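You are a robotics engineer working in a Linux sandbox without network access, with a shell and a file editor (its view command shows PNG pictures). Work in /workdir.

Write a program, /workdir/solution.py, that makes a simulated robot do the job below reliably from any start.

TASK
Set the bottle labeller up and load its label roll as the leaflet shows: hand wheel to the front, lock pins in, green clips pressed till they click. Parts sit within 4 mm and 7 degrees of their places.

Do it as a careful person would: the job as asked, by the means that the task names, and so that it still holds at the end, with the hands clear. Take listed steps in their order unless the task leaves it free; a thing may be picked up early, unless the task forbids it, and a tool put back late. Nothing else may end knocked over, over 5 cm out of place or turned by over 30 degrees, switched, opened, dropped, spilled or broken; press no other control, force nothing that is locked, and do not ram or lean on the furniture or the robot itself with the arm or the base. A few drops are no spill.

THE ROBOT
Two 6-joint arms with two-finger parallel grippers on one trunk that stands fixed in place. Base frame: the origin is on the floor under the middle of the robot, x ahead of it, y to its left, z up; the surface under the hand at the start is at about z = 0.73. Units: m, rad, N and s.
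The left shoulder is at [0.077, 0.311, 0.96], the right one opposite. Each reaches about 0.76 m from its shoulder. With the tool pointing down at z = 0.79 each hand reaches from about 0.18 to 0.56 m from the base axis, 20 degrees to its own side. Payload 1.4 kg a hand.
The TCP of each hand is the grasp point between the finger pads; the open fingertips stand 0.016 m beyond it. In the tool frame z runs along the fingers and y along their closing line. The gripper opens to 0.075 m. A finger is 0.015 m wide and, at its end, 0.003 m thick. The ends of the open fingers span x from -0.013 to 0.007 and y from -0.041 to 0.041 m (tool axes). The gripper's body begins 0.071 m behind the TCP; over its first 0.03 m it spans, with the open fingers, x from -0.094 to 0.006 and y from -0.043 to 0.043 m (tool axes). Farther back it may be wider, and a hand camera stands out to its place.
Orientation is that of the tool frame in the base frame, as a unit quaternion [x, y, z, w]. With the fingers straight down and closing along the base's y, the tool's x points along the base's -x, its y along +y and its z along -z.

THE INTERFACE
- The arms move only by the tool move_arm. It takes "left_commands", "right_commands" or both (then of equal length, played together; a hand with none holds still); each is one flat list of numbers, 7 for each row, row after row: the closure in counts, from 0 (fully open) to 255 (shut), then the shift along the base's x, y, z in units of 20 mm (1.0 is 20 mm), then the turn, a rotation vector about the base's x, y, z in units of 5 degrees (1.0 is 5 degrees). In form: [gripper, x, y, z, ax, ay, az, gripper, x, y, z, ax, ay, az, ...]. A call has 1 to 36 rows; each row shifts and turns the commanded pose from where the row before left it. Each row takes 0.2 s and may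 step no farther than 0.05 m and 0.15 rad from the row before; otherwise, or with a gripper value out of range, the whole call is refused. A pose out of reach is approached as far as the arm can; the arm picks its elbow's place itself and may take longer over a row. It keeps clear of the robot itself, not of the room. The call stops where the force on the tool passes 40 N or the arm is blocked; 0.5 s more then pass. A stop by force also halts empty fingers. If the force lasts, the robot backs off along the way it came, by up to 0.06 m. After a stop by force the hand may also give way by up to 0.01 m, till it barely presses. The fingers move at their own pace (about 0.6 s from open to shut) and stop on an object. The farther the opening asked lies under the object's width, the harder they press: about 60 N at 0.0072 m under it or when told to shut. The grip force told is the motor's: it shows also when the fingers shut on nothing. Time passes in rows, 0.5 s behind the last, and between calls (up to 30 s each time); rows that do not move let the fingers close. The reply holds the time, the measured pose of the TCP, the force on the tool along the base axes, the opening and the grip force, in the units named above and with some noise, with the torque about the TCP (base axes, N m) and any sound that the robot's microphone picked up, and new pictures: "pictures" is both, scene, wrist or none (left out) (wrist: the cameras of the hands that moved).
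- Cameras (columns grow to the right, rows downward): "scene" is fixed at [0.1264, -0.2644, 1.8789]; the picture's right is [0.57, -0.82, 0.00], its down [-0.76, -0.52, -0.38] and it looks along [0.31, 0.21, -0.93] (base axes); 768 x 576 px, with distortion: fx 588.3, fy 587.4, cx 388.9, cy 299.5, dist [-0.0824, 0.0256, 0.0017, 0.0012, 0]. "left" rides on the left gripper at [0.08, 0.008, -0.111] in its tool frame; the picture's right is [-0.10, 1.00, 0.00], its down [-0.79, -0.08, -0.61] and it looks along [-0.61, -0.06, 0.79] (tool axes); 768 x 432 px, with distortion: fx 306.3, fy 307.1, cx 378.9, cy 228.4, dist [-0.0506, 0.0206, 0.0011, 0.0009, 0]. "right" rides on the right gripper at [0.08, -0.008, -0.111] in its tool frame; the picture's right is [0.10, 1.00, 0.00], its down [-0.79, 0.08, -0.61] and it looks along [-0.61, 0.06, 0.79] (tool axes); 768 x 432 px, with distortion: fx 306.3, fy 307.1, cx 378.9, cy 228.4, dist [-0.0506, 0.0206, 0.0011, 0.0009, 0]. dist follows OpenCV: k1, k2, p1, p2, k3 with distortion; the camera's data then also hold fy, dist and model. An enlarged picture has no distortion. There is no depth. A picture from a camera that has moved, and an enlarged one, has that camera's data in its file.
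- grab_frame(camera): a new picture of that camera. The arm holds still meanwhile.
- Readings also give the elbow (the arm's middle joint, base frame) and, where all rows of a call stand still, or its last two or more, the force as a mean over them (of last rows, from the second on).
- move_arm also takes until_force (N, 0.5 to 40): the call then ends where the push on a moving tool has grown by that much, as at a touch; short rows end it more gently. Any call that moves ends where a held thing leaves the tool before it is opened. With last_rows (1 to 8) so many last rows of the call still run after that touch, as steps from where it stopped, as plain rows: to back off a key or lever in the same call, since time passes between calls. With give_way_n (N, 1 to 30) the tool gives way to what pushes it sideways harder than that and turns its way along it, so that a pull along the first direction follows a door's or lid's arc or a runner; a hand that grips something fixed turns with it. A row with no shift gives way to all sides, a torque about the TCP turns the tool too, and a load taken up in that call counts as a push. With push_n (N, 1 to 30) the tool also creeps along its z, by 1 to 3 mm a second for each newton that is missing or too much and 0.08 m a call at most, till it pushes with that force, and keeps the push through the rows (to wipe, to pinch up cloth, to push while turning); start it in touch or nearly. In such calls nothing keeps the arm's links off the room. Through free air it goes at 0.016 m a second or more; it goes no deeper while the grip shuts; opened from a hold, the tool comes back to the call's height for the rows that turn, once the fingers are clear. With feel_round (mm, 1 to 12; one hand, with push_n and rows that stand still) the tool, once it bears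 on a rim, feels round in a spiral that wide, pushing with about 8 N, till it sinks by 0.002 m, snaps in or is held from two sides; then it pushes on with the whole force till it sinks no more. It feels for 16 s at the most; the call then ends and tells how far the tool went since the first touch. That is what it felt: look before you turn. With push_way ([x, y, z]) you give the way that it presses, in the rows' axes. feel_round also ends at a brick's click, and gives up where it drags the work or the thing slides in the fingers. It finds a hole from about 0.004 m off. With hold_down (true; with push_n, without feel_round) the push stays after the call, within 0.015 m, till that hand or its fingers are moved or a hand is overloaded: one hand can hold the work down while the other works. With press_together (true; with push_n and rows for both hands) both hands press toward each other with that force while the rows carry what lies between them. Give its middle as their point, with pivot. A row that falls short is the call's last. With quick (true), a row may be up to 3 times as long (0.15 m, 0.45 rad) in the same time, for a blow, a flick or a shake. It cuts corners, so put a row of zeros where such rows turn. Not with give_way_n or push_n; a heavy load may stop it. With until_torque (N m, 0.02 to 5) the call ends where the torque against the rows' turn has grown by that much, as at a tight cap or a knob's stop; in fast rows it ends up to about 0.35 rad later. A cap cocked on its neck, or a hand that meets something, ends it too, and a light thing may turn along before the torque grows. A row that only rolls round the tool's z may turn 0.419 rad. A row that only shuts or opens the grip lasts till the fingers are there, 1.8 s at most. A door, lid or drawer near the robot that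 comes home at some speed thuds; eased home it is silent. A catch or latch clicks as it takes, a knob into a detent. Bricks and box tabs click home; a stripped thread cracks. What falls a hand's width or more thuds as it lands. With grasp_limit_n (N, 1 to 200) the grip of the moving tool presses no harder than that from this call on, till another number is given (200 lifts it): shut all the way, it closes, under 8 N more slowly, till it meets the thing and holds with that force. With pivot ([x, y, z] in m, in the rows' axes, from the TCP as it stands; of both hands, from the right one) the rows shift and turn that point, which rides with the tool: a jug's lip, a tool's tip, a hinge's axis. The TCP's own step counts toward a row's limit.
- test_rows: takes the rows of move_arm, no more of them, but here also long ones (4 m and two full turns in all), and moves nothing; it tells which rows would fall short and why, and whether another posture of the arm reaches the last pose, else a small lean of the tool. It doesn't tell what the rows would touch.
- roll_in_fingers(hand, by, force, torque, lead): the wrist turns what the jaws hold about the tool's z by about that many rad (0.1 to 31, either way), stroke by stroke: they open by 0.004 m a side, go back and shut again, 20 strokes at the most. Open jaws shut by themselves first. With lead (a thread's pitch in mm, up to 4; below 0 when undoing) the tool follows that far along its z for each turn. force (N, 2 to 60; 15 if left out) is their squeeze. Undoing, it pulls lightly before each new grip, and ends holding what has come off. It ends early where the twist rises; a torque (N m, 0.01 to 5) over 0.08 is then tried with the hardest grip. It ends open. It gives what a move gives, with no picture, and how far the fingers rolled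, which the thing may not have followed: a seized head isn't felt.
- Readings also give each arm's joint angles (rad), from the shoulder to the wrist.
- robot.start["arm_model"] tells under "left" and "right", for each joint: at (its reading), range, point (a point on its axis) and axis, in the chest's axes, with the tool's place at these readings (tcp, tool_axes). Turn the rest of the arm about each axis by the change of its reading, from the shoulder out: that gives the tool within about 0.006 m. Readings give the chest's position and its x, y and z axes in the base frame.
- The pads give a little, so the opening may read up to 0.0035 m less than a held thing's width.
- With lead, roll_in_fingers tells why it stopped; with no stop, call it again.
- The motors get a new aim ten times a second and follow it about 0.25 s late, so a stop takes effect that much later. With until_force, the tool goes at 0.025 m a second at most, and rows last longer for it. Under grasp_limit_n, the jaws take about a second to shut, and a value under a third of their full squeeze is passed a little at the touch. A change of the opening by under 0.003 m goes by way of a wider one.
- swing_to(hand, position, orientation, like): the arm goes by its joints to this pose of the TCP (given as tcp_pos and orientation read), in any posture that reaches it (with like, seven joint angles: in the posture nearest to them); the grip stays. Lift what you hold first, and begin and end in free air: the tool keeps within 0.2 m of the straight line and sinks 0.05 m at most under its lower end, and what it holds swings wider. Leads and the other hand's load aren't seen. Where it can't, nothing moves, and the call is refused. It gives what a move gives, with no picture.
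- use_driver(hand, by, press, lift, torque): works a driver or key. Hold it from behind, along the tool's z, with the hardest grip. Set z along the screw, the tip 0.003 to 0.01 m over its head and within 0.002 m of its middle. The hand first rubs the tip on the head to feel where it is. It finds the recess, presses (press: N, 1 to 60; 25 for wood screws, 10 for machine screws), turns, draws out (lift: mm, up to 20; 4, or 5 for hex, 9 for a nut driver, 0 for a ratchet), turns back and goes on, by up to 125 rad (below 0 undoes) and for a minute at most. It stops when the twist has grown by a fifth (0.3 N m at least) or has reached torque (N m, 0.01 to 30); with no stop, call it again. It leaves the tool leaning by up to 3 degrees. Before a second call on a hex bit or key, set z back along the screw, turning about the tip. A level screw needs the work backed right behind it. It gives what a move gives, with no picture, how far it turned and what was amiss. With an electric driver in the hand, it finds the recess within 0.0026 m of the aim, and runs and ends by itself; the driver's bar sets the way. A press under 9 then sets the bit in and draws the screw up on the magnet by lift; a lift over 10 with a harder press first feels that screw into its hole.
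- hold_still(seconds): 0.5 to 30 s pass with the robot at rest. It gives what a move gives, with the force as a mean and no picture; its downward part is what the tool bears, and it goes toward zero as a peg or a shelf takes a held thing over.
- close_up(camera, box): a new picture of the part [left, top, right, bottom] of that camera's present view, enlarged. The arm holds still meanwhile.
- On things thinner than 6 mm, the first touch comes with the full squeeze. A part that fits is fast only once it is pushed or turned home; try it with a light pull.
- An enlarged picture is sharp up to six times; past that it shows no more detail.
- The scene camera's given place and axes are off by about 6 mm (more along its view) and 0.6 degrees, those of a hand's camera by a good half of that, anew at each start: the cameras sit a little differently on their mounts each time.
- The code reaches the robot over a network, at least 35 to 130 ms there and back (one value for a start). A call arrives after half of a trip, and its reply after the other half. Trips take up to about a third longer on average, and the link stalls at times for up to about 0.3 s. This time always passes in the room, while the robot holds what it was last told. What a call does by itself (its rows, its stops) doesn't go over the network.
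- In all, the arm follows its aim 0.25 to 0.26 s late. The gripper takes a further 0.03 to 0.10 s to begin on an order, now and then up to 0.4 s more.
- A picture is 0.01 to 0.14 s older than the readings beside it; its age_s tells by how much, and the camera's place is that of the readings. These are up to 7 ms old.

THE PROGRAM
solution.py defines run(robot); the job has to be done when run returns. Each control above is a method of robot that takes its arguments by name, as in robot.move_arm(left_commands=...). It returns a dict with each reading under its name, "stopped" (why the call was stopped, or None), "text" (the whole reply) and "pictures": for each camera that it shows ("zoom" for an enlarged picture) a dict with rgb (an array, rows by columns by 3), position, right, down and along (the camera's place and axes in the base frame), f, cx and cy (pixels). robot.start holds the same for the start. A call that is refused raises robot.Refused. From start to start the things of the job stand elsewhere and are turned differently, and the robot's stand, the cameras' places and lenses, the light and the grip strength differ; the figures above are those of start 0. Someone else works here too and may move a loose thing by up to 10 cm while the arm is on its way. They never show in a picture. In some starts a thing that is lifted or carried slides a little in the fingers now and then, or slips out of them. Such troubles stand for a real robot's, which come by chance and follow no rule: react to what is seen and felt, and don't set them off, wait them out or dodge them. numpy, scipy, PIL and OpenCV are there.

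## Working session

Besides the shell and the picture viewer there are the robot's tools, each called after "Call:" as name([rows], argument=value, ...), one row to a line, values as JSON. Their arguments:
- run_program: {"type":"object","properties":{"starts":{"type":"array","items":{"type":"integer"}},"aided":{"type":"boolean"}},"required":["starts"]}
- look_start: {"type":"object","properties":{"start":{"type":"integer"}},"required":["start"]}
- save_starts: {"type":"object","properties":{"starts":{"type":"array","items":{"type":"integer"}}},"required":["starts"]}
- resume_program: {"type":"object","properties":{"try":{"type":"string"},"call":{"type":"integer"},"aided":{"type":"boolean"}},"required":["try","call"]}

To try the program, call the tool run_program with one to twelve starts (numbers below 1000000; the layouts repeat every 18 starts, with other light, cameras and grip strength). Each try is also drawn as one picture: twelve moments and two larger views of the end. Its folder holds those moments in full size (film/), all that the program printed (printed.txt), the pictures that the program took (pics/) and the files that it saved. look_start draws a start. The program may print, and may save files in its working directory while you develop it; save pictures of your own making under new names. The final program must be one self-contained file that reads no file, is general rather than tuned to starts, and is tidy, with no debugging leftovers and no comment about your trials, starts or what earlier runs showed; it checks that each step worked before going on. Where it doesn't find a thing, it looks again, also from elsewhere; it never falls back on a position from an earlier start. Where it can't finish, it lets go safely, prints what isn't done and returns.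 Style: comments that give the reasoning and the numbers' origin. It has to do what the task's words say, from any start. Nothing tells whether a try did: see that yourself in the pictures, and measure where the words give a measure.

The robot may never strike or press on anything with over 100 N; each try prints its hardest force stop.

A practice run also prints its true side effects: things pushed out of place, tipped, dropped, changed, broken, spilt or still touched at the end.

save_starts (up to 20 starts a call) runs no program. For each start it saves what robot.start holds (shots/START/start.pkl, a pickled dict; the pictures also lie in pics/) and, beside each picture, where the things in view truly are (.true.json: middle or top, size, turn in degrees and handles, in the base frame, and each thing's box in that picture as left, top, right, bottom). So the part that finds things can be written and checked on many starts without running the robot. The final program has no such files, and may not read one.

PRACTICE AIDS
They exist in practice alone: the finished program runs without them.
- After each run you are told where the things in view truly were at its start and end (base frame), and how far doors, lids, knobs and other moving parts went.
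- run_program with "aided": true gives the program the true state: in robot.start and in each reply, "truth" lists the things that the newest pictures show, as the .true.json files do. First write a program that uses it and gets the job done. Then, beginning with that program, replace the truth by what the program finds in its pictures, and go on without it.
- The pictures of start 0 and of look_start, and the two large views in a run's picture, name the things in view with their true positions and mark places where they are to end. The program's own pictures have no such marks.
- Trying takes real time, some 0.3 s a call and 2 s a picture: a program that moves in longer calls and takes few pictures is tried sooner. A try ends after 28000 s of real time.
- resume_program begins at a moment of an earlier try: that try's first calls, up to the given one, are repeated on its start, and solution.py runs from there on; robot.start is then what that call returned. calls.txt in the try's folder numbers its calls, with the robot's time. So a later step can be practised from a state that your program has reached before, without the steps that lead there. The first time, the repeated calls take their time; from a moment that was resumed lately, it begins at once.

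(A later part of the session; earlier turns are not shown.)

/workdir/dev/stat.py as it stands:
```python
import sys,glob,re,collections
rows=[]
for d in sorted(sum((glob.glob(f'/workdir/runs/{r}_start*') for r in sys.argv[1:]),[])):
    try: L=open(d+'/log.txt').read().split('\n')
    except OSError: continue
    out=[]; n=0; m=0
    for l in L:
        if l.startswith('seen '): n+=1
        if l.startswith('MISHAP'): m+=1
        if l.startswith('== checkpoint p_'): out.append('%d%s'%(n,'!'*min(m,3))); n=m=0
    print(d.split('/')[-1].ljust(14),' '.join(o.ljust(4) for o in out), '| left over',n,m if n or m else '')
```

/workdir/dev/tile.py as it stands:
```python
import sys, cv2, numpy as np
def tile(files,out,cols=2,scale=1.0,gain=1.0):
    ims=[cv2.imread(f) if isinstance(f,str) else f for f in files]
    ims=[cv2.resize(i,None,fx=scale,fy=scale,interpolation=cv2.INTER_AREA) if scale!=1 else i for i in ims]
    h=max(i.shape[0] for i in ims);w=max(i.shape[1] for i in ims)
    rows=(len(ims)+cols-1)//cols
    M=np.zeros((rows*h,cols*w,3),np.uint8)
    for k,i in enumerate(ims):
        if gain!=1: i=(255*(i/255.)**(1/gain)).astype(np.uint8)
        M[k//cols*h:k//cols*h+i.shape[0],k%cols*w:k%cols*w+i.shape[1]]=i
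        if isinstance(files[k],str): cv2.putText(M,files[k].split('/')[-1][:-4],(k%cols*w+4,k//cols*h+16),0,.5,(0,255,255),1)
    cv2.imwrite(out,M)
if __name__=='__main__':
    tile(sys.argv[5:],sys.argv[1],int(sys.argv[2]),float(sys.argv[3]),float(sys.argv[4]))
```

Call:
run_program(starts=[124,125,126,127,128,129,130,131,132,133,134,135], aided=true)

```text
start 124: the program ran to its end; ended at 1086 s after 749 calls; force stops 0; side effects: none; picture: runs/036_start124/film.png
truly, at the start (base frame, m): yellow guide disc middle [0.4, 0.32, 0.772], turned -90.0 degrees; yellow guide disc middle [0.48, 0.32, 0.772], turned -90.0 degrees; label roll middle [0.42, 0.215, 0.766], turned -90.0 degrees; blue take-up spool middle [0.504, 0.202, 0.758], turned -150.0 degrees; red lock pin middle [0.59, 0.345, 0.77], turned -90.0 degrees; red lock pin middle [0.59, 0.29, 0.77], turned -90.0 degrees; side plate middle [0.55, -0.38, 0.765], turned -90.0 degrees; side plate middle [0.608, -0.38, 0.765], turned -90.0 degrees; orange drive roller middle [0.423, -0.459, 0.75], turned -103.0 degrees; black roller middle [0.32, -0.29, 0.744], turned 3.0 degrees; white peel plate middle [0.43, -0.273, 0.756], turned -90.0 degrees; green axle clip middle [0.545, -0.258, 0.745], turned -113.0 degrees; green axle clip middle [0.608, -0.277, 0.745], turned -90.0 degrees; pink cleaning cloth middle [0.43, 0.573, 0.755]; washing tray middle [0.52, 0.57, 0.742], turned -90.0 degrees; reel board middle [0.505, 0.27, 0.748], turned -90.0 degrees
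truly, at the end (base frame, m): yellow guide disc middle [0.544, 0.093, 0.814], turned -90.0 degrees; yellow guide disc middle [0.495, 0.093, 0.814], turned -90.0 degrees; label roll middle [0.52, 0.093, 0.814], turned -90.0 degrees; blue take-up spool middle [0.52, 0.01, 0.814], turned -90.0 degrees; red lock pin middle [0.485, 0.01, 0.831], turned -67.0 degrees; red lock pin middle [0.484, 0.093, 0.831], turned -66.0 degrees; side plate middle [0.576, -0.12, 0.767], turned -90.0 degrees; side plate middle [0.464, -0.12, 0.767], turned -90.0 degrees; orange drive roller middle [0.513, -0.148, 0.781], turned -91.0 degrees; black roller middle [0.52, -0.108, 0.781], turned -90.0 degrees; white peel plate middle [0.52, -0.075, 0.781], turned -90.0 degrees; green axle clip middle [0.576, -0.128, 0.797], turned -90.0 degrees; green axle clip middle [0.464, -0.128, 0.797], turned -91.0 degrees; pink cleaning cloth middle [0.43, 0.573, 0.755]; roller board middle [0.49, -0.345, 0.74], turned -90.0 degrees; reel board middle [0.504, 0.27, 0.748], turned -90.0 degrees

start 125: the program ran to its end; ended at 1276 s after 927 calls; force stops 0; side effects: none; picture: runs/036_start125/film.png
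truly, at the start (base frame, m): yellow guide disc middle [0.384, 0.225, 0.772], turned -92.0 degrees; yellow guide disc middle [0.464, 0.222, 0.772], turned -92.0 degrees; label roll middle [0.434, 0.119, 0.766], turned 97.0 degrees; blue take-up spool middle [0.558, 0.323, 0.75], turned 82.0 degrees; red lock pin middle [0.575, 0.243, 0.77], turned -92.0 degrees; red lock pin middle [0.573, 0.188, 0.77], turned -92.0 degrees; side plate middle [0.572, -0.482, 0.765], turned -86.0 degrees; side plate middle [0.63, -0.478, 0.765], turned -86.0 degrees; orange drive roller middle [0.411, -0.596, 0.751], turned -44.0 degrees; black roller middle [0.45, -0.447, 0.76], turned -86.0 degrees; white peel plate middle [0.445, -0.384, 0.756], turned -86.0 degrees; green axle clip middle [0.584, -0.374, 0.745], turned -107.0 degrees; green axle clip middle [0.623, -0.375, 0.745], turned -86.0 degrees; pink cleaning cloth middle [0.43, 0.473, 0.755]; washing tray middle [0.52, 0.47, 0.742], turned -90.0 degrees; roller board middle [0.51, -0.451, 0.74], turned -86.0 degrees
truly, at the end (base frame, m): yellow guide disc middle [0.544, -0.007, 0.814], turned -90.0 degrees; yellow guide disc middle [0.496, -0.007, 0.814], turned -90.0 degrees; label roll middle [0.52, -0.007, 0.814], turned 90.0 degrees; blue take-up spool middle [0.52, -0.09, 0.814], turned 90.0 degrees; red lock pin middle [0.483, -0.09, 0.831], turned -153.0 degrees; red lock pin middle [0.484, -0.007, 0.831], turned -29.0 degrees; side plate middle [0.576, -0.22, 0.767], turned -90.0 degrees; side plate middle [0.464, -0.22, 0.767], turned -90.0 degrees; orange drive roller middle [0.513, -0.248, 0.781], turned -90.0 degrees; black roller middle [0.52, -0.208, 0.781], turned -90.0 degrees; white peel plate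 middle [0.52, -0.175, 0.781], turned -90.0 degrees; green axle clip middle [0.576, -0.228, 0.797], turned -90.0 degrees; green axle clip middle [0.464, -0.228, 0.797], turned -90.0 degrees; pink cleaning cloth middle [0.43, 0.473, 0.755]; roller board middle [0.51, -0.451, 0.74], turned -86.0 degrees; washing tray middle [0.52, 0.47, 0.742], turned -90.0 degrees

start 126: the program ran to its end; ended at 1166 s after 877 calls; force stops 0; side effects: none; picture: runs/036_start126/film.png
truly, at the start (base frame, m): yellow guide disc middle [0.345, 0.457, 0.772], turned -91.0 degrees; yellow guide disc middle [0.425, 0.456, 0.772], turned -91.0 degrees; label roll middle [0.364, 0.352, 0.766], turned -91.0 degrees; blue take-up spool middle [0.586, 0.304, 0.755], turned 19.0 degrees; red lock pin middle [0.536, 0.479, 0.77], turned -91.0 degrees; red lock pin middle [0.535, 0.424, 0.77], turned -91.0 degrees; side plate middle [0.5, -0.28, 0.765], turned -90.0 degrees; side plate middle [0.558, -0.28, 0.765], turned -90.0 degrees; orange drive roller middle [0.391, -0.275, 0.755], turned -85.0 degrees; black roller middle [0.392, -0.386, 0.744], turned 110.0 degrees; white peel plate middle [0.38, -0.173, 0.756], turned -90.0 degrees; green axle clip middle [0.5, -0.177, 0.745], turned -90.0 degrees; green axle clip middle [0.558, -0.177, 0.745], turned -90.0 degrees; roller board middle [0.44, -0.245, 0.74], turned -90.0 degrees; reel board middle [0.449, 0.405, 0.748], turned -91.0 degrees; pink cleaning cloth middle [0.38, 0.673, 0.755]
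truly, at the end (base frame, m): yellow guide disc middle [0.494, 0.193, 0.814], turned -90.0 degrees; yellow guide disc middle [0.446, 0.193, 0.814], turned -90.0 degrees; label roll middle [0.47, 0.193, 0.814], turned -90.0 degrees; blue take-up spool middle [0.47, 0.11, 0.814], turned 90.0 degrees; red lock pin middle [0.434, 0.11, 0.831], turned -54.0 degrees; red lock pin middle [0.434, 0.193, 0.831], turned -53.0 degrees; side plate middle [0.526, -0.02, 0.767], turned -90.0 degrees; side plate middle [0.414, -0.02, 0.767], turned -90.0 degrees; orange drive roller middle [0.462, -0.048, 0.781], turned -90.0 degrees; black roller middle [0.47, -0.008, 0.781], turned 90.0 degrees; white peel plate middle [0.47, 0.025, 0.781], turned -90.0 degrees; green axle clip middle [0.526, -0.028, 0.797], turned -90.0 degrees; green axle clip middle [0.414, -0.028, 0.797], turned -90.0 degrees; reel board middle [0.449, 0.405, 0.748], turned -91.0 degrees; roller board middle [0.44, -0.245, 0.74], turned -90.0 degrees; pink cleaning cloth middle [0.38, 0.673, 0.755]
rear clip: the green clip did not stay in its place
front clip: the green clip is not where it was

start 127: the program ran to its end; ended at 1178 s after 783 calls; force stops 0; side effects: none; picture: runs/036_start127/film.png
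truly, at the start (base frame, m): yellow guide disc middle [0.389, 0.324, 0.772], turned -87.0 degrees; yellow guide disc middle [0.469, 0.327, 0.772], turned -87.0 degrees; label roll middle [0.489, 0.235, 0.767], turned -153.0 degrees; blue take-up spool middle [0.34, 0.108, 0.75], turned 167.0 degrees; red lock pin middle [0.578, 0.357, 0.77], turned -87.0 degrees; red lock pin middle [0.58, 0.302, 0.77], turned -87.0 degrees; side plate middle [0.55, -0.38, 0.765], turned -90.0 degrees; side plate middle [0.608, -0.38, 0.765], turned -90.0 degrees; orange drive roller middle [0.48, -0.45, 0.752], turned 155.0 degrees; black roller middle [0.351, -0.05, 0.744], turned 19.0 degrees; white peel plate middle [0.43, -0.273, 0.756], turned -90.0 degrees; green axle clip middle [0.55, -0.277, 0.745], turned -90.0 degrees; green axle clip middle [0.614, -0.247, 0.745], turned 59.0 degrees; roller board middle [0.49, -0.345, 0.74], turned -90.0 degrees; labeller base middle [0.52, -0.025, 0.782], turned -90.0 degrees; reel board middle [0.496, 0.278, 0.748], turned -87.0 degrees
truly, at the end (base frame, m): yellow guide disc middle [0.544, 0.093, 0.814], turned -90.0 degrees; yellow guide disc middle [0.496, 0.093, 0.814], turned -90.0 degrees; label roll middle [0.52, 0.093, 0.814], turned -90.0 degrees; blue take-up spool middle [0.52, 0.01, 0.814], turned -90.0 degrees; red lock pin middle [0.484, 0.093, 0.831], turned -134.0 degrees; red lock pin middle [0.484, 0.01, 0.831], turned -137.0 degrees; side plate middle [0.576, -0.12, 0.767], turned -90.0 degrees; side plate middle [0.464, -0.12, 0.767], turned -90.0 degrees; orange drive roller middle [0.513, -0.148, 0.781], turned -90.0 degrees; black roller middle [0.52, -0.108, 0.781], turned -91.0 degrees; white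 peel plate middle [0.519, -0.075, 0.781], turned -90.0 degrees; green axle clip middle [0.464, -0.128, 0.797], turned -90.0 degrees; green axle clip middle [0.576, -0.128, 0.797], turned 90.0 degrees; pink cleaning cloth middle [0.43, 0.573, 0.755]; roller board middle [0.49, -0.345, 0.74], turned -90.0 degrees; reel board middle [0.496, 0.278, 0.748], turned -87.0 degrees

start 128: the program ran to its end; ended at 1165 s after 790 calls; force stops 0; side effects: none; picture: runs/036_start128/film.png
truly, at the start (base frame, m): yellow guide disc middle [0.387, 0.361, 0.772], turned -93.0 degrees; yellow guide disc middle [0.467, 0.357, 0.772], turned -93.0 degrees; label roll middle [0.424, 0.304, 0.766], turned -86.0 degrees; blue take-up spool middle [0.377, 0.05, 0.75], turned -58.0 degrees; red lock pin middle [0.578, 0.376, 0.77], turned -93.0 degrees; red lock pin middle [0.575, 0.321, 0.77], turned -93.0 degrees; side plate middle [0.539, -0.378, 0.765], turned -88.0 degrees; side plate middle [0.597, -0.376, 0.765], turned -88.0 degrees; orange drive roller middle [0.654, -0.415, 0.747], turned -2.0 degrees; black roller middle [0.452, -0.444, 0.752], turned 103.0 degrees; white peel plate middle [0.414, -0.276, 0.756], turned -88.0 degrees; green axle clip middle [0.534, -0.275, 0.745], turned -88.0 degrees; green axle clip middle [0.592, -0.273, 0.745], turned -88.0 degrees; roller board middle [0.477, -0.346, 0.74], turned -88.0 degrees; pink cleaning cloth middle [0.43, 0.573, 0.755]; reel board middle [0.489, 0.305, 0.748], turned -93.0 degrees
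truly, at the end (base frame, m): yellow guide disc middle [0.544, 0.093, 0.814], turned -90.0 degrees; yellow guide disc middle [0.496, 0.093, 0.814], turned -90.0 degrees; label roll middle [0.52, 0.093, 0.814], turned -90.0 degrees; blue take-up spool middle [0.52, 0.01, 0.814], turned -90.0 degrees; red lock pin middle [0.484, 0.01, 0.831], turned -127.0 degrees; red lock pin middle [0.484, 0.093, 0.831], turned -126.0 degrees; side plate middle [0.576, -0.12, 0.767], turned -90.0 degrees; side plate middle [0.464, -0.12, 0.767], turned -90.0 degrees; orange drive roller middle [0.513, -0.148, 0.781], turned -90.0 degrees; black roller middle [0.52, -0.108, 0.781], turned 89.0 degrees; white peel plate middle [0.519, -0.075, 0.781], turned -90.0 degrees; green axle clip middle [0.576, -0.128, 0.797], turned -90.0 degrees; green axle clip middle [0.464, -0.128, 0.797], turned -90.0 degrees; pink cleaning cloth middle [0.43, 0.573, 0.755]; roller board middle [0.478, -0.346, 0.74], turned -88.0 degrees; reel board middle [0.489, 0.305, 0.748], turned -93.0 degrees

start 129: the program ran to its end; ended at 1167 s after 795 calls; force stops 0; side effects: none; picture: runs/036_start129/film.png
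truly, at the start (base frame, m): yellow guide disc middle [0.428, 0.287, 0.772], turned -94.0 degrees; yellow guide disc middle [0.508, 0.281, 0.772], turned -94.0 degrees; label roll middle [0.467, 0.175, 0.766], turned 66.0 degrees; blue take-up spool middle [0.37, -0.001, 0.75], turned -44.0 degrees; red lock pin middle [0.619, 0.297, 0.77], turned -94.0 degrees; red lock pin middle [0.615, 0.242, 0.77], turned -94.0 degrees; side plate middle [0.55, -0.48, 0.765], turned -90.0 degrees; side plate middle [0.608, -0.48, 0.765], turned -90.0 degrees; orange drive roller middle [0.394, -0.592, 0.747], turned -54.0 degrees; black roller middle [0.318, -0.442, 0.744], turned 0.0 degrees; white peel plate middle [0.43, -0.373, 0.756], turned -90.0 degrees; green axle clip middle [0.539, -0.345, 0.745], turned 77.0 degrees; green axle clip middle [0.615, -0.351, 0.745], turned 135.0 degrees; labeller base middle [0.52, -0.125, 0.782], turned -90.0 degrees; roller board middle [0.49, -0.445, 0.74], turned -90.0 degrees; reel board middle [0.529, 0.229, 0.748], turned -94.0 degrees
truly, at the end (base frame, m): yellow guide disc middle [0.544, -0.007, 0.814], turned -90.0 degrees; yellow guide disc middle [0.496, -0.007, 0.814], turned -90.0 degrees; label roll middle [0.52, -0.007, 0.814], turned 90.0 degrees; blue take-up spool middle [0.52, -0.09, 0.814], turned -90.0 degrees; red lock pin middle [0.484, -0.09, 0.831], turned -116.0 degrees; red lock pin middle [0.484, -0.007, 0.831], turned -104.0 degrees; side plate middle [0.576, -0.22, 0.767], turned -90.0 degrees; side plate middle [0.464, -0.22, 0.767], turned -90.0 degrees; orange drive roller middle [0.513, -0.248, 0.781], turned -90.0 degrees; black roller middle [0.52, -0.208, 0.781], turned 90.0 degrees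; white peel plate middle [0.519, -0.175, 0.781], turned -90.0 degrees; green axle clip middle [0.576, -0.228, 0.797], turned 90.0 degrees; green axle clip middle [0.464, -0.228, 0.797], turned 90.0 degrees; pink cleaning cloth middle [0.43, 0.473, 0.755]; roller board middle [0.489, -0.445, 0.74], turned -90.0 degrees; washing tray middle [0.52, 0.47, 0.742], turned -90.0 degrees

start 130: the program ran to its end; ended at 1043 s after 731 calls; force stops 0; side effects: none; picture: runs/036_start130/film.png
truly, at the start (base frame, m): yellow guide disc middle [0.427, 0.367, 0.772], turned -88.0 degrees; yellow guide disc middle [0.507, 0.37, 0.772], turned -88.0 degrees; label roll middle [0.495, 0.259, 0.766], turned -50.0 degrees; blue take-up spool middle [0.331, 0.05, 0.75], turned -60.0 degrees; red lock pin middle [0.616, 0.4, 0.77], turned -88.0 degrees; red lock pin middle [0.618, 0.345, 0.77], turned -88.0 degrees; side plate middle [0.55, -0.38, 0.765], turned -90.0 degrees; side plate middle [0.608, -0.38, 0.765], turned -90.0 degrees; orange drive roller middle [0.459, -0.457, 0.752], turned -55.0 degrees; black roller middle [0.372, -0.34, 0.757], turned 90.0 degrees; white peel plate middle [0.43, -0.273, 0.756], turned -90.0 degrees; green axle clip middle [0.55, -0.277, 0.745], turned -90.0 degrees; green axle clip middle [0.608, -0.277, 0.745], turned -90.0 degrees; roller board middle [0.49, -0.345, 0.74], turned -90.0 degrees; labeller base middle [0.52, -0.025, 0.782], turned -90.0 degrees; reel board middle [0.534, 0.321, 0.748], turned -88.0 degrees
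truly, at the end (base frame, m): yellow guide disc middle [0.544, 0.093, 0.814], turned -90.0 degrees; yellow guide disc middle [0.496, 0.093, 0.814], turned -90.0 degrees; label roll middle [0.52, 0.093, 0.814], turned -90.0 degrees; blue take-up spool middle [0.52, 0.01, 0.814], turned -90.0 degrees; red lock pin middle [0.483, 0.093, 0.831], turned -90.0 degrees; red lock pin middle [0.484, 0.01, 0.831], turned -90.0 degrees; side plate middle [0.576, -0.12, 0.767], turned -90.0 degrees; side plate middle [0.464, -0.12, 0.767], turned -90.0 degrees; orange drive roller middle [0.513, -0.148, 0.781], turned -91.0 degrees; black roller middle [0.52, -0.108, 0.781], turned 90.0 degrees; white peel plate middle [0.52, -0.075, 0.781], turned -90.0 degrees; green axle clip middle [0.576, -0.128, 0.797], turned -90.0 degrees; green axle clip middle [0.464, -0.128, 0.797], turned -90.0 degrees; pink cleaning cloth middle [0.43, 0.573, 0.755]; roller board middle [0.49, -0.345, 0.74], turned -90.0 degrees; reel board middle [0.534, 0.321, 0.748], turned -88.0 degrees

start 131: the program ran to its end; ended at 1067 s after 766 calls; force stops 0; side effects: none; picture: runs/036_start131/film.png
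truly, at the start (base frame, m): yellow guide disc middle [0.401, 0.285, 0.772], turned -95.0 degrees; yellow guide disc middle [0.481, 0.278, 0.772], turned -95.0 degrees; label roll middle [0.413, 0.178, 0.766], turned -95.0 degrees; blue take-up spool middle [0.613, 0.184, 0.758], turned 150.0 degrees; red lock pin middle [0.592, 0.294, 0.77], turned -95.0 degrees; red lock pin middle [0.588, 0.24, 0.77], turned -95.0 degrees; side plate middle [0.55, -0.48, 0.765], turned -90.0 degrees; side plate middle [0.608, -0.48, 0.765], turned -90.0 degrees; orange drive roller middle [0.382, -0.59, 0.75], turned -169.0 degrees; black roller middle [0.386, -0.229, 0.744], turned 18.0 degrees; white peel plate middle [0.43, -0.373, 0.756], turned -90.0 degrees; green axle clip middle [0.554, -0.354, 0.745], turned -107.0 degrees; green axle clip middle [0.608, -0.377, 0.745], turned -90.0 degrees; pink cleaning cloth middle [0.43, 0.473, 0.755]; washing tray middle [0.52, 0.47, 0.742], turned -90.0 degrees; roller board middle [0.49, -0.445, 0.74], turned -90.0 degrees
truly, at the end (base frame, m): yellow guide disc middle [0.544, -0.007, 0.814], turned -90.0 degrees; yellow guide disc middle [0.496, -0.007, 0.814], turned -89.0 degrees; label roll middle [0.52, -0.007, 0.814], turned -90.0 degrees; blue take-up spool middle [0.52, -0.09, 0.814], turned 90.0 degrees; red lock pin middle [0.484, -0.089, 0.831], turned -46.0 degrees; red lock pin middle [0.484, -0.007, 0.831], turned -54.0 degrees; side plate middle [0.576, -0.22, 0.767], turned -90.0 degrees; side plate middle [0.464, -0.22, 0.767], turned -90.0 degrees; orange drive roller middle [0.513, -0.248, 0.781], turned -90.0 degrees; black roller middle [0.52, -0.208, 0.781], turned 89.0 degrees; white peel plate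 middle [0.519, -0.175, 0.781], turned -90.0 degrees; green axle clip middle [0.576, -0.228, 0.797], turned -90.0 degrees; green axle clip middle [0.464, -0.228, 0.797], turned -90.0 degrees; pink cleaning cloth middle [0.43, 0.473, 0.755]; roller board middle [0.49, -0.445, 0.74], turned -90.0 degrees; washing tray middle [0.52, 0.47, 0.742], turned -90.0 degrees

start 132: the program ran to its end; ended at 1056 s after 738 calls; force stops 0; side effects: none; picture: runs/036_start132/film.png
truly, at the start (base frame, m): yellow guide disc middle [0.335, 0.445, 0.772], turned -90.0 degrees; yellow guide disc middle [0.415, 0.445, 0.772], turned -90.0 degrees; label roll middle [0.396, 0.377, 0.766], turned -177.0 degrees; blue take-up spool middle [0.644, 0.354, 0.75], turned -44.0 degrees; red lock pin middle [0.525, 0.47, 0.77], turned -90.0 degrees; red lock pin middle [0.525, 0.415, 0.77], turned -90.0 degrees; side plate middle [0.502, -0.279, 0.765], turned -87.0 degrees; side plate middle [0.56, -0.277, 0.765], turned -87.0 degrees; orange drive roller middle [0.45, -0.384, 0.751], turned 140.0 degrees; black roller middle [0.38, -0.242, 0.76], turned -87.0 degrees; white peel plate middle [0.377, -0.178, 0.756], turned -87.0 degrees; green axle clip middle [0.497, -0.177, 0.745], turned -87.0 degrees; green axle clip middle [0.555, -0.174, 0.745], turned -87.0 degrees; reel board middle [0.44, 0.395, 0.748], turned -90.0 degrees; pink cleaning cloth middle [0.38, 0.673, 0.755]; washing tray middle [0.47, 0.67, 0.742], turned -90.0 degrees
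truly, at the end (base frame, m): yellow guide disc middle [0.445, 0.193, 0.814], turned -90.0 degrees; yellow guide disc middle [0.494, 0.193, 0.814], turned -90.0 degrees; label roll middle [0.47, 0.193, 0.814], turned 90.0 degrees; blue take-up spool middle [0.47, 0.11, 0.814], turned -90.0 degrees; red lock pin middle [0.434, 0.193, 0.831], turned -150.0 degrees; red lock pin middle [0.434, 0.11, 0.831], turned -151.0 degrees; side plate middle [0.526, -0.02, 0.767], turned -90.0 degrees; side plate middle [0.414, -0.02, 0.767], turned -90.0 degrees; orange drive roller middle [0.462, -0.048, 0.781], turned 90.0 degrees; black roller middle [0.469, -0.008, 0.781], turned -90.0 degrees; white peel plate middle [0.47, 0.025, 0.781], turned -90.0 degrees; green axle clip middle [0.526, -0.028, 0.797], turned -90.0 degrees; green axle clip middle [0.414, -0.028, 0.797], turned -91.0 degrees; reel board middle [0.44, 0.395, 0.748], turned -90.0 degrees; roller board middle [0.44, -0.247, 0.74], turned -87.0 degrees; pink cleaning cloth middle [0.38, 0.673, 0.755]
front clip: the green clip lies so that no hand can take it
spool: the fingers did not get round the spool

start 133: the program ran to its end; ended at 1053 s after 753 calls; force stops 0; side effects: none; picture: runs/036_start133/film.png
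truly, at the start (base frame, m): yellow guide disc middle [0.382, 0.361, 0.772], turned -94.0 degrees; yellow guide disc middle [0.462, 0.356, 0.772], turned -94.0 degrees; label roll middle [0.395, 0.255, 0.766], turned -94.0 degrees; blue take-up spool middle [0.515, 0.329, 0.758], turned -166.0 degrees; red lock pin middle [0.573, 0.374, 0.77], turned -94.0 degrees; red lock pin middle [0.57, 0.319, 0.77], turned -94.0 degrees; side plate middle [0.55, -0.38, 0.765], turned -90.0 degrees; side plate middle [0.608, -0.38, 0.765], turned -90.0 degrees; orange drive roller middle [0.41, -0.479, 0.751], turned -25.0 degrees; black roller middle [0.344, -0.177, 0.744], turned -33.0 degrees; white peel plate middle [0.43, -0.273, 0.756], turned -90.0 degrees; green axle clip middle [0.55, -0.277, 0.745], turned -90.0 degrees; green axle clip middle [0.608, -0.277, 0.745], turned -90.0 degrees; labeller base middle [0.52, -0.025, 0.782], turned -90.0 degrees; reel board middle [0.484, 0.305, 0.748], turned -94.0 degrees; roller board middle [0.49, -0.345, 0.74], turned -90.0 degrees
truly, at the end (base frame, m): yellow guide disc middle [0.544, 0.093, 0.814], turned -90.0 degrees; yellow guide disc middle [0.496, 0.093, 0.814], turned -90.0 degrees; label roll middle [0.52, 0.093, 0.814], turned -90.0 degrees; blue take-up spool middle [0.52, 0.01, 0.814], turned -90.0 degrees; red lock pin middle [0.484, 0.01, 0.831], turned -114.0 degrees; red lock pin middle [0.484, 0.093, 0.831], turned -78.0 degrees; side plate middle [0.576, -0.12, 0.767], turned -90.0 degrees; side plate middle [0.464, -0.12, 0.767], turned -90.0 degrees; orange drive roller middle [0.513, -0.148, 0.781], turned -90.0 degrees; black roller middle [0.52, -0.108, 0.781], turned -91.0 degrees; white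 peel plate middle [0.52, -0.075, 0.781], turned -91.0 degrees; green axle clip middle [0.576, -0.128, 0.797], turned -90.0 degrees; green axle clip middle [0.464, -0.128, 0.797], turned -90.0 degrees; roller board middle [0.49, -0.345, 0.74], turned -90.0 degrees; pink cleaning cloth middle [0.43, 0.573, 0.755]; reel board middle [0.483, 0.305, 0.748], turned -94.0 degrees

start 134: the program ran to its end; ended at 1053 s after 773 calls; force stops 0; side effects: none; picture: runs/036_start134/film.png
truly, at the start (base frame, m): yellow guide disc middle [0.389, 0.404, 0.772], turned -90.0 degrees; yellow guide disc middle [0.469, 0.405, 0.772], turned -90.0 degrees; label roll middle [0.447, 0.305, 0.766], turned -97.0 degrees; blue take-up spool middle [0.339, 0.305, 0.754], turned 73.0 degrees; red lock pin middle [0.579, 0.43, 0.77], turned -90.0 degrees; red lock pin middle [0.579, 0.375, 0.77], turned -90.0 degrees; side plate middle [0.55, -0.33, 0.765], turned -90.0 degrees; side plate middle [0.608, -0.33, 0.765], turned -90.0 degrees; orange drive roller middle [0.428, -0.357, 0.76], turned -90.0 degrees; black roller middle [0.47, -0.445, 0.744], turned 66.0 degrees; white peel plate middle [0.43, -0.223, 0.756], turned -90.0 degrees; green axle clip middle [0.55, -0.227, 0.745], turned -90.0 degrees; green axle clip middle [0.608, -0.227, 0.745], turned -90.0 degrees; pink cleaning cloth middle [0.43, 0.623, 0.755]; reel board middle [0.495, 0.355, 0.748], turned -90.0 degrees; washing tray middle [0.52, 0.62, 0.742], turned -90.0 degrees
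truly, at the end (base frame, m): yellow guide disc middle [0.544, 0.143, 0.814], turned -90.0 degrees; yellow guide disc middle [0.496, 0.143, 0.814], turned -90.0 degrees; label roll middle [0.52, 0.143, 0.814], turned -90.0 degrees; blue take-up spool middle [0.52, 0.06, 0.814], turned 90.0 degrees; red lock pin middle [0.484, 0.143, 0.831], turned -77.0 degrees; red lock pin middle [0.484, 0.061, 0.831], turned -66.0 degrees; side plate middle [0.576, -0.07, 0.767], turned -90.0 degrees; side plate middle [0.464, -0.07, 0.767], turned -90.0 degrees; orange drive roller middle [0.513, -0.098, 0.781], turned -90.0 degrees; black roller middle [0.52, -0.058, 0.781], turned 90.0 degrees; white peel plate middle [0.52, -0.025, 0.781], turned -90.0 degrees; green axle clip middle [0.576, -0.078, 0.797], turned -90.0 degrees; green axle clip middle [0.464, -0.078, 0.797], turned -90.0 degrees; reel board middle [0.495, 0.355, 0.748], turned -90.0 degrees; roller board middle [0.491, -0.295, 0.74], turned -90.0 degrees; pink cleaning cloth middle [0.43, 0.623, 0.755]

start 135: the program ran to its end; ended at 1226 s after 853 calls; force stops 0; side effects: none; picture: runs/036_start135/film.png
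truly, at the start (base frame, m): yellow guide disc middle [0.385, 0.407, 0.772], turned -98.0 degrees; yellow guide disc middle [0.465, 0.395, 0.772], turned -98.0 degrees; label roll middle [0.437, 0.276, 0.766], turned 74.0 degrees; blue take-up spool middle [0.65, 0.424, 0.754], turned 95.0 degrees; red lock pin middle [0.577, 0.404, 0.77], turned -98.0 degrees; red lock pin middle [0.569, 0.349, 0.77], turned -98.0 degrees; side plate middle [0.549, -0.33, 0.765], turned -89.0 degrees; side plate middle [0.607, -0.329, 0.765], turned -89.0 degrees; orange drive roller middle [0.488, -0.449, 0.75], turned 165.0 degrees; black roller middle [0.375, -0.113, 0.744], turned 92.0 degrees; white peel plate middle [0.427, -0.225, 0.756], turned -89.0 degrees; green axle clip middle [0.548, -0.227, 0.745], turned -89.0 degrees; green axle clip middle [0.591, -0.197, 0.745], turned -77.0 degrees; labeller base middle [0.52, 0.025, 0.782], turned -90.0 degrees; roller board middle [0.489, -0.296, 0.74], turned -89.0 degrees; reel board middle [0.482, 0.342, 0.748], turned -98.0 degrees
truly, at the end (base frame, m): yellow guide disc middle [0.544, 0.143, 0.814], turned -90.0 degrees; yellow guide disc middle [0.496, 0.143, 0.814], turned -90.0 degrees; label roll middle [0.52, 0.143, 0.814], turned 90.0 degrees; blue take-up spool middle [0.52, 0.06, 0.814], turned 90.0 degrees; red lock pin middle [0.484, 0.06, 0.831], turned -77.0 degrees; red lock pin middle [0.484, 0.144, 0.831], turned -69.0 degrees; side plate middle [0.576, -0.07, 0.767], turned -90.0 degrees; side plate middle [0.464, -0.07, 0.767], turned -90.0 degrees; orange drive roller middle [0.513, -0.098, 0.781], turned -90.0 degrees; black roller middle [0.52, -0.058, 0.781], turned 90.0 degrees; white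 peel plate middle [0.521, -0.025, 0.781], turned -90.0 degrees; green axle clip middle [0.576, -0.078, 0.797], turned -90.0 degrees; green axle clip middle [0.464, -0.078, 0.797], turned -90.0 degrees; reel board middle [0.482, 0.342, 0.748], turned -98.0 degrees; roller board middle [0.489, -0.296, 0.74], turned -89.0 degrees; pink cleaning cloth middle [0.43, 0.623, 0.755]
spool: the spool is not where it was
spool: the spool lies so that no hand can take it
```

```bash
cd /workdir; cp -r src dev/src_036; python3 dev/stat.py 036; for d in runs/036_start*; do echo -n "$d "; grep -c "HEARD 'snap" $d/log.txt | tr '\n' ' '; grep HEARD $d/log.txt | sort | uniq -c | tr '\n' ' '; echo; done
```

```text
036_start124   1    1    1    1    1    1    1    1    1    1    1    1    1    | left over 0 
036_start125   1    1    1    1    1    3    1    1    1    1    1    1    1    | left over 0 
036_start126   1    1    1    1    2    2!   1!   1    1    1    1    1    1    | left over 0 
036_start127   1    2    1    1    1    1    1    1    1    1    1    1    1    | left over 0 
036_start128   1    1    1    1    1    1    1    1    1    1    1    1    1    | left over 0 
036_start129   1    1    1    1    1    1    1    1    1    1    1    1    1    | left over 0 
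036_start130   1    1    1    1    1    1    1    1    1    1    1    1    2    | left over 0 
036_start131   1    1    1    1    1    1    1    1    1    1    1    1    1    | left over 0 
036_start132   1    1    1    1    1    1    1!   1    1    1!   1    1    1    | left over 0 
036_start133   1    1    1    1    1    1    1    1    1    1    1    1    1    | left over 0 
036_start134   1    1    1    1    1    1    1    1    1    1    1    1    1    | left over 0 
036_start135   1    1    1    1    1    1    1    1    1    1!!  1    1    1    | left over 0 
runs/036_start124 2       2 HEARD 'snap' 
runs/036_start125 2       2 HEARD 'snap' 
runs/036_start126 2       2 HEARD 'snap' 
runs/036_start127 2       2 HEARD 'snap' 
runs/036_start128 2       2 HEARD 'snap' 
runs/036_start129 2       2 HEARD 'snap' 
runs/036_start130 2       2 HEARD 'snap' 
runs/036_start131 2       2 HEARD 'snap' 
runs/036_start132 2       2 HEARD 'snap' 
runs/036_start133 2       2 HEARD 'snap' 
runs/036_start134 2       2 HEARD 'snap' 
runs/036_start135 2       2 HEARD 'snap' 
```

View /workdir/runs/036_start132/film.png

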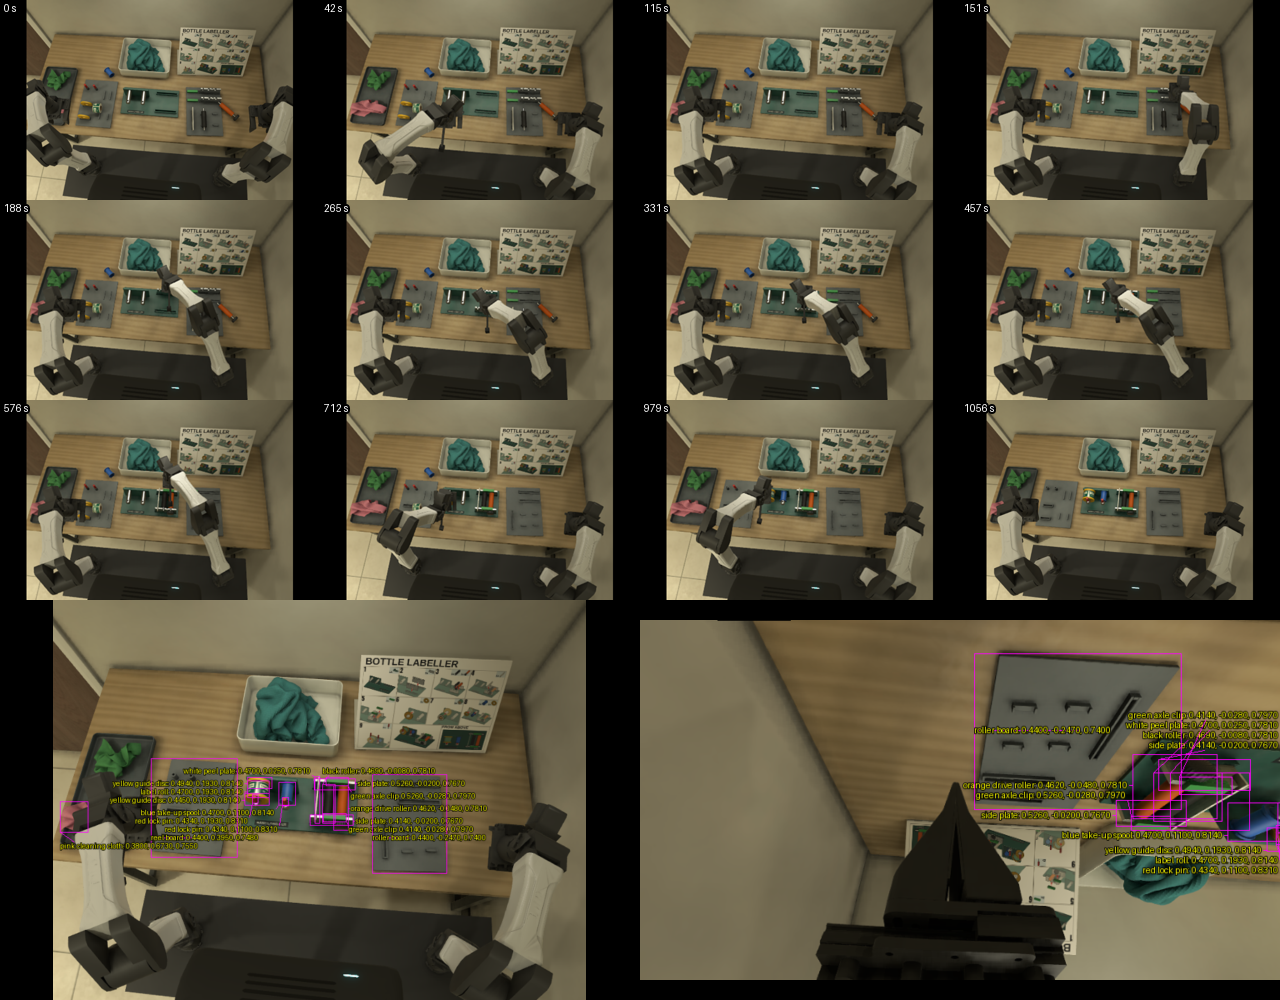

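View /workdir/pics/leaf.png

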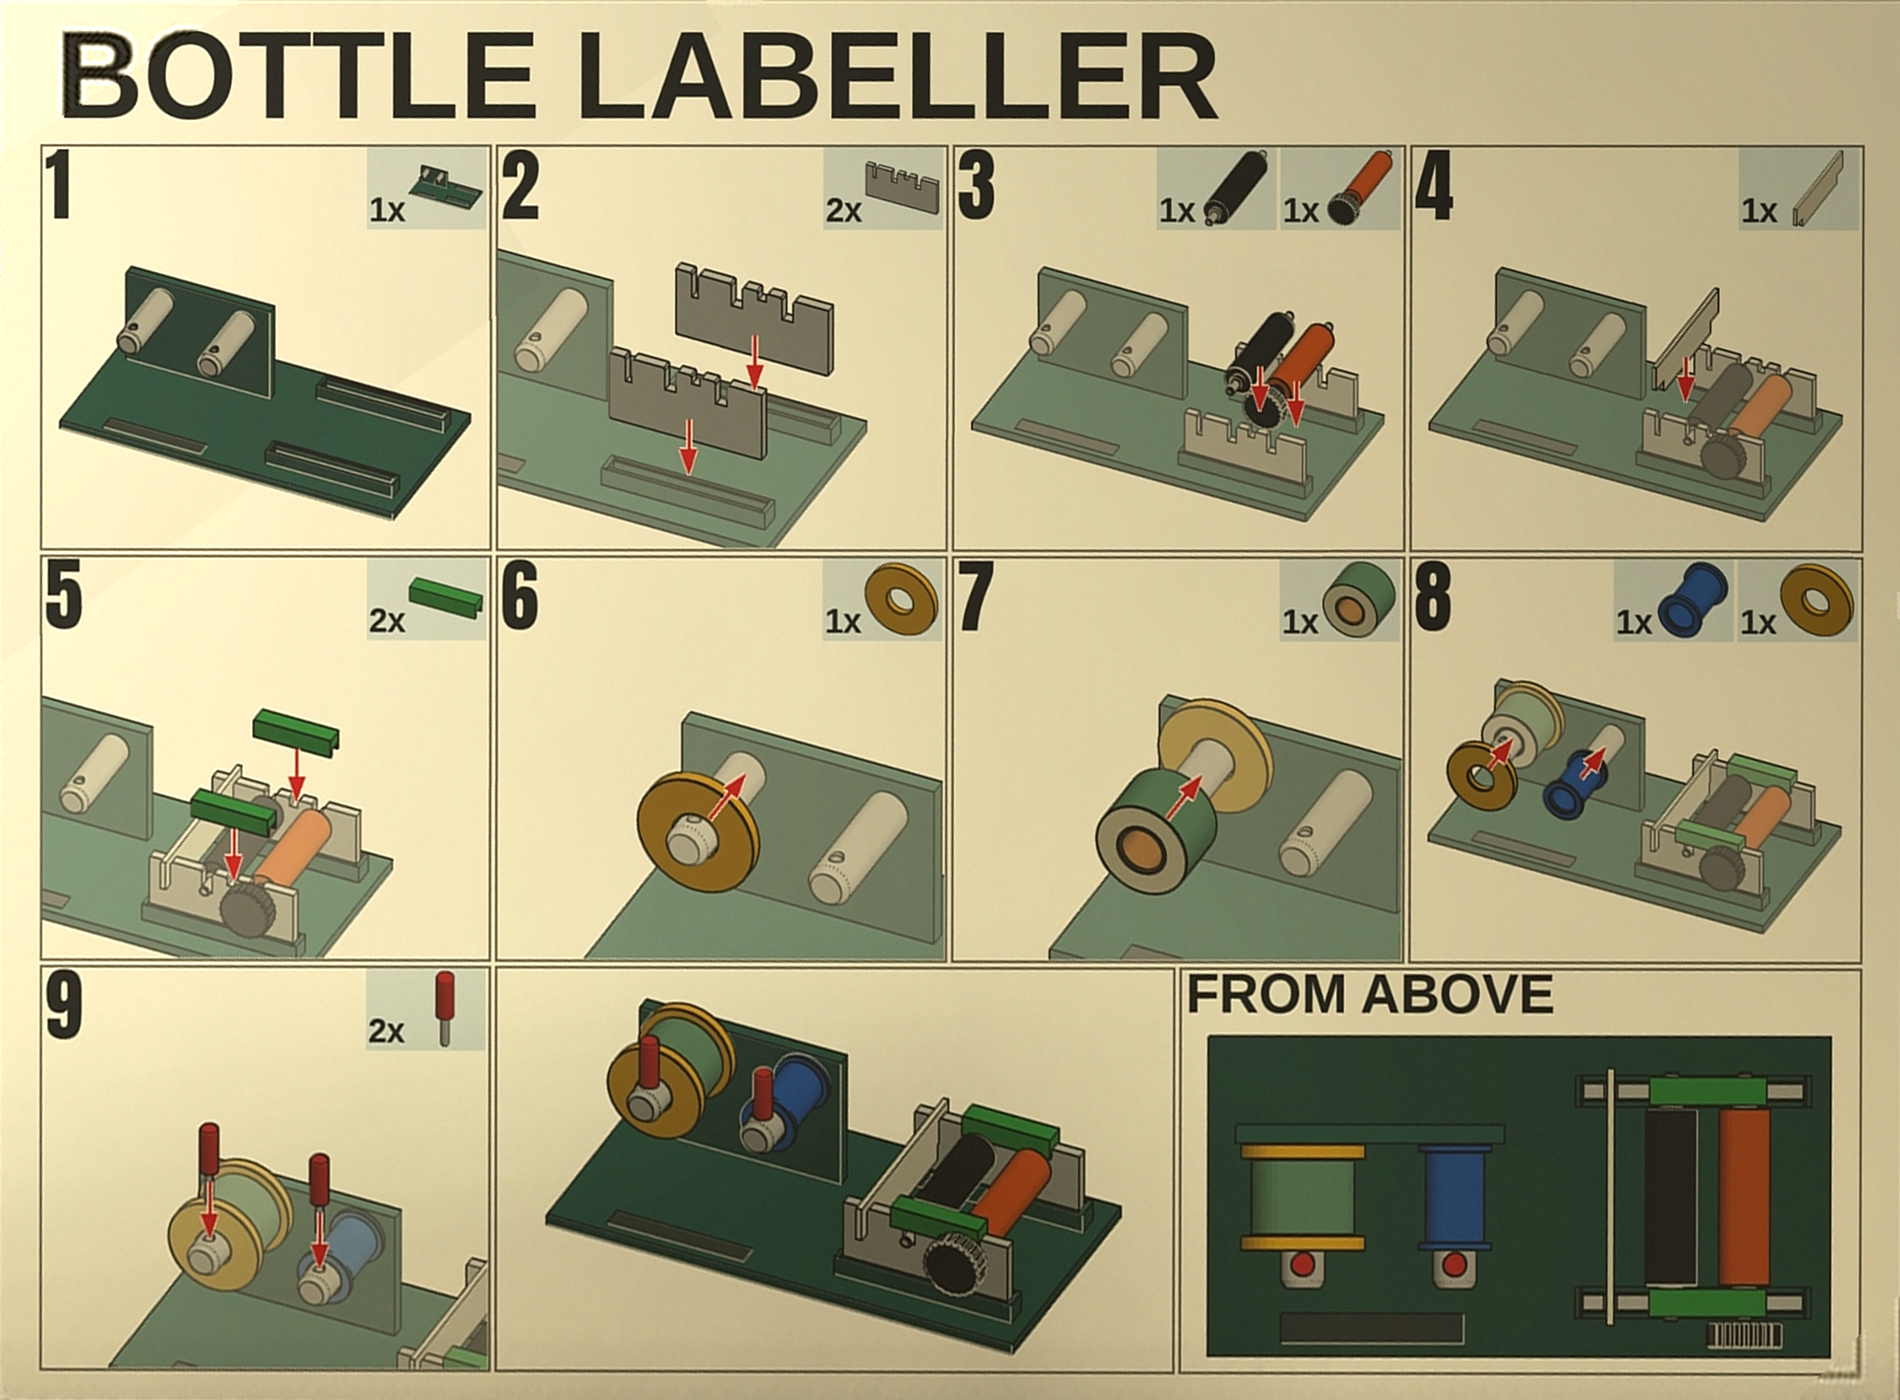

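```bash
cd /workdir; ls runs/036_start132/film | head -20; ls runs/036_start132/s*.jpg | tail -1; python3 dev/tile.py /tmp/t.png 2 0.8 1 $(ls runs/036_start132/s*.jpg | tail -1) $(ls runs/036_start125/s*.jpg | tail -1) $(for r in 132 125; do for n in $(grep -B1 "^PRESSED\|^FINAL label" runs/036_start$r/log.txt | grep snap | tail -2 | awk '{printf "%03d\n",$2}'); do echo runs/036_start$r/s$n.jpg; done; done)
```

```text
00_0s.png
01_42s.png
02_115s.png
03_151s.png
04_188s.png
05_265s.png
06_331s.png
07_457s.png
08_576s.png
09_712s.png
10_979s.png
11_1056s.png
runs/036_start132/s115.jpg
```

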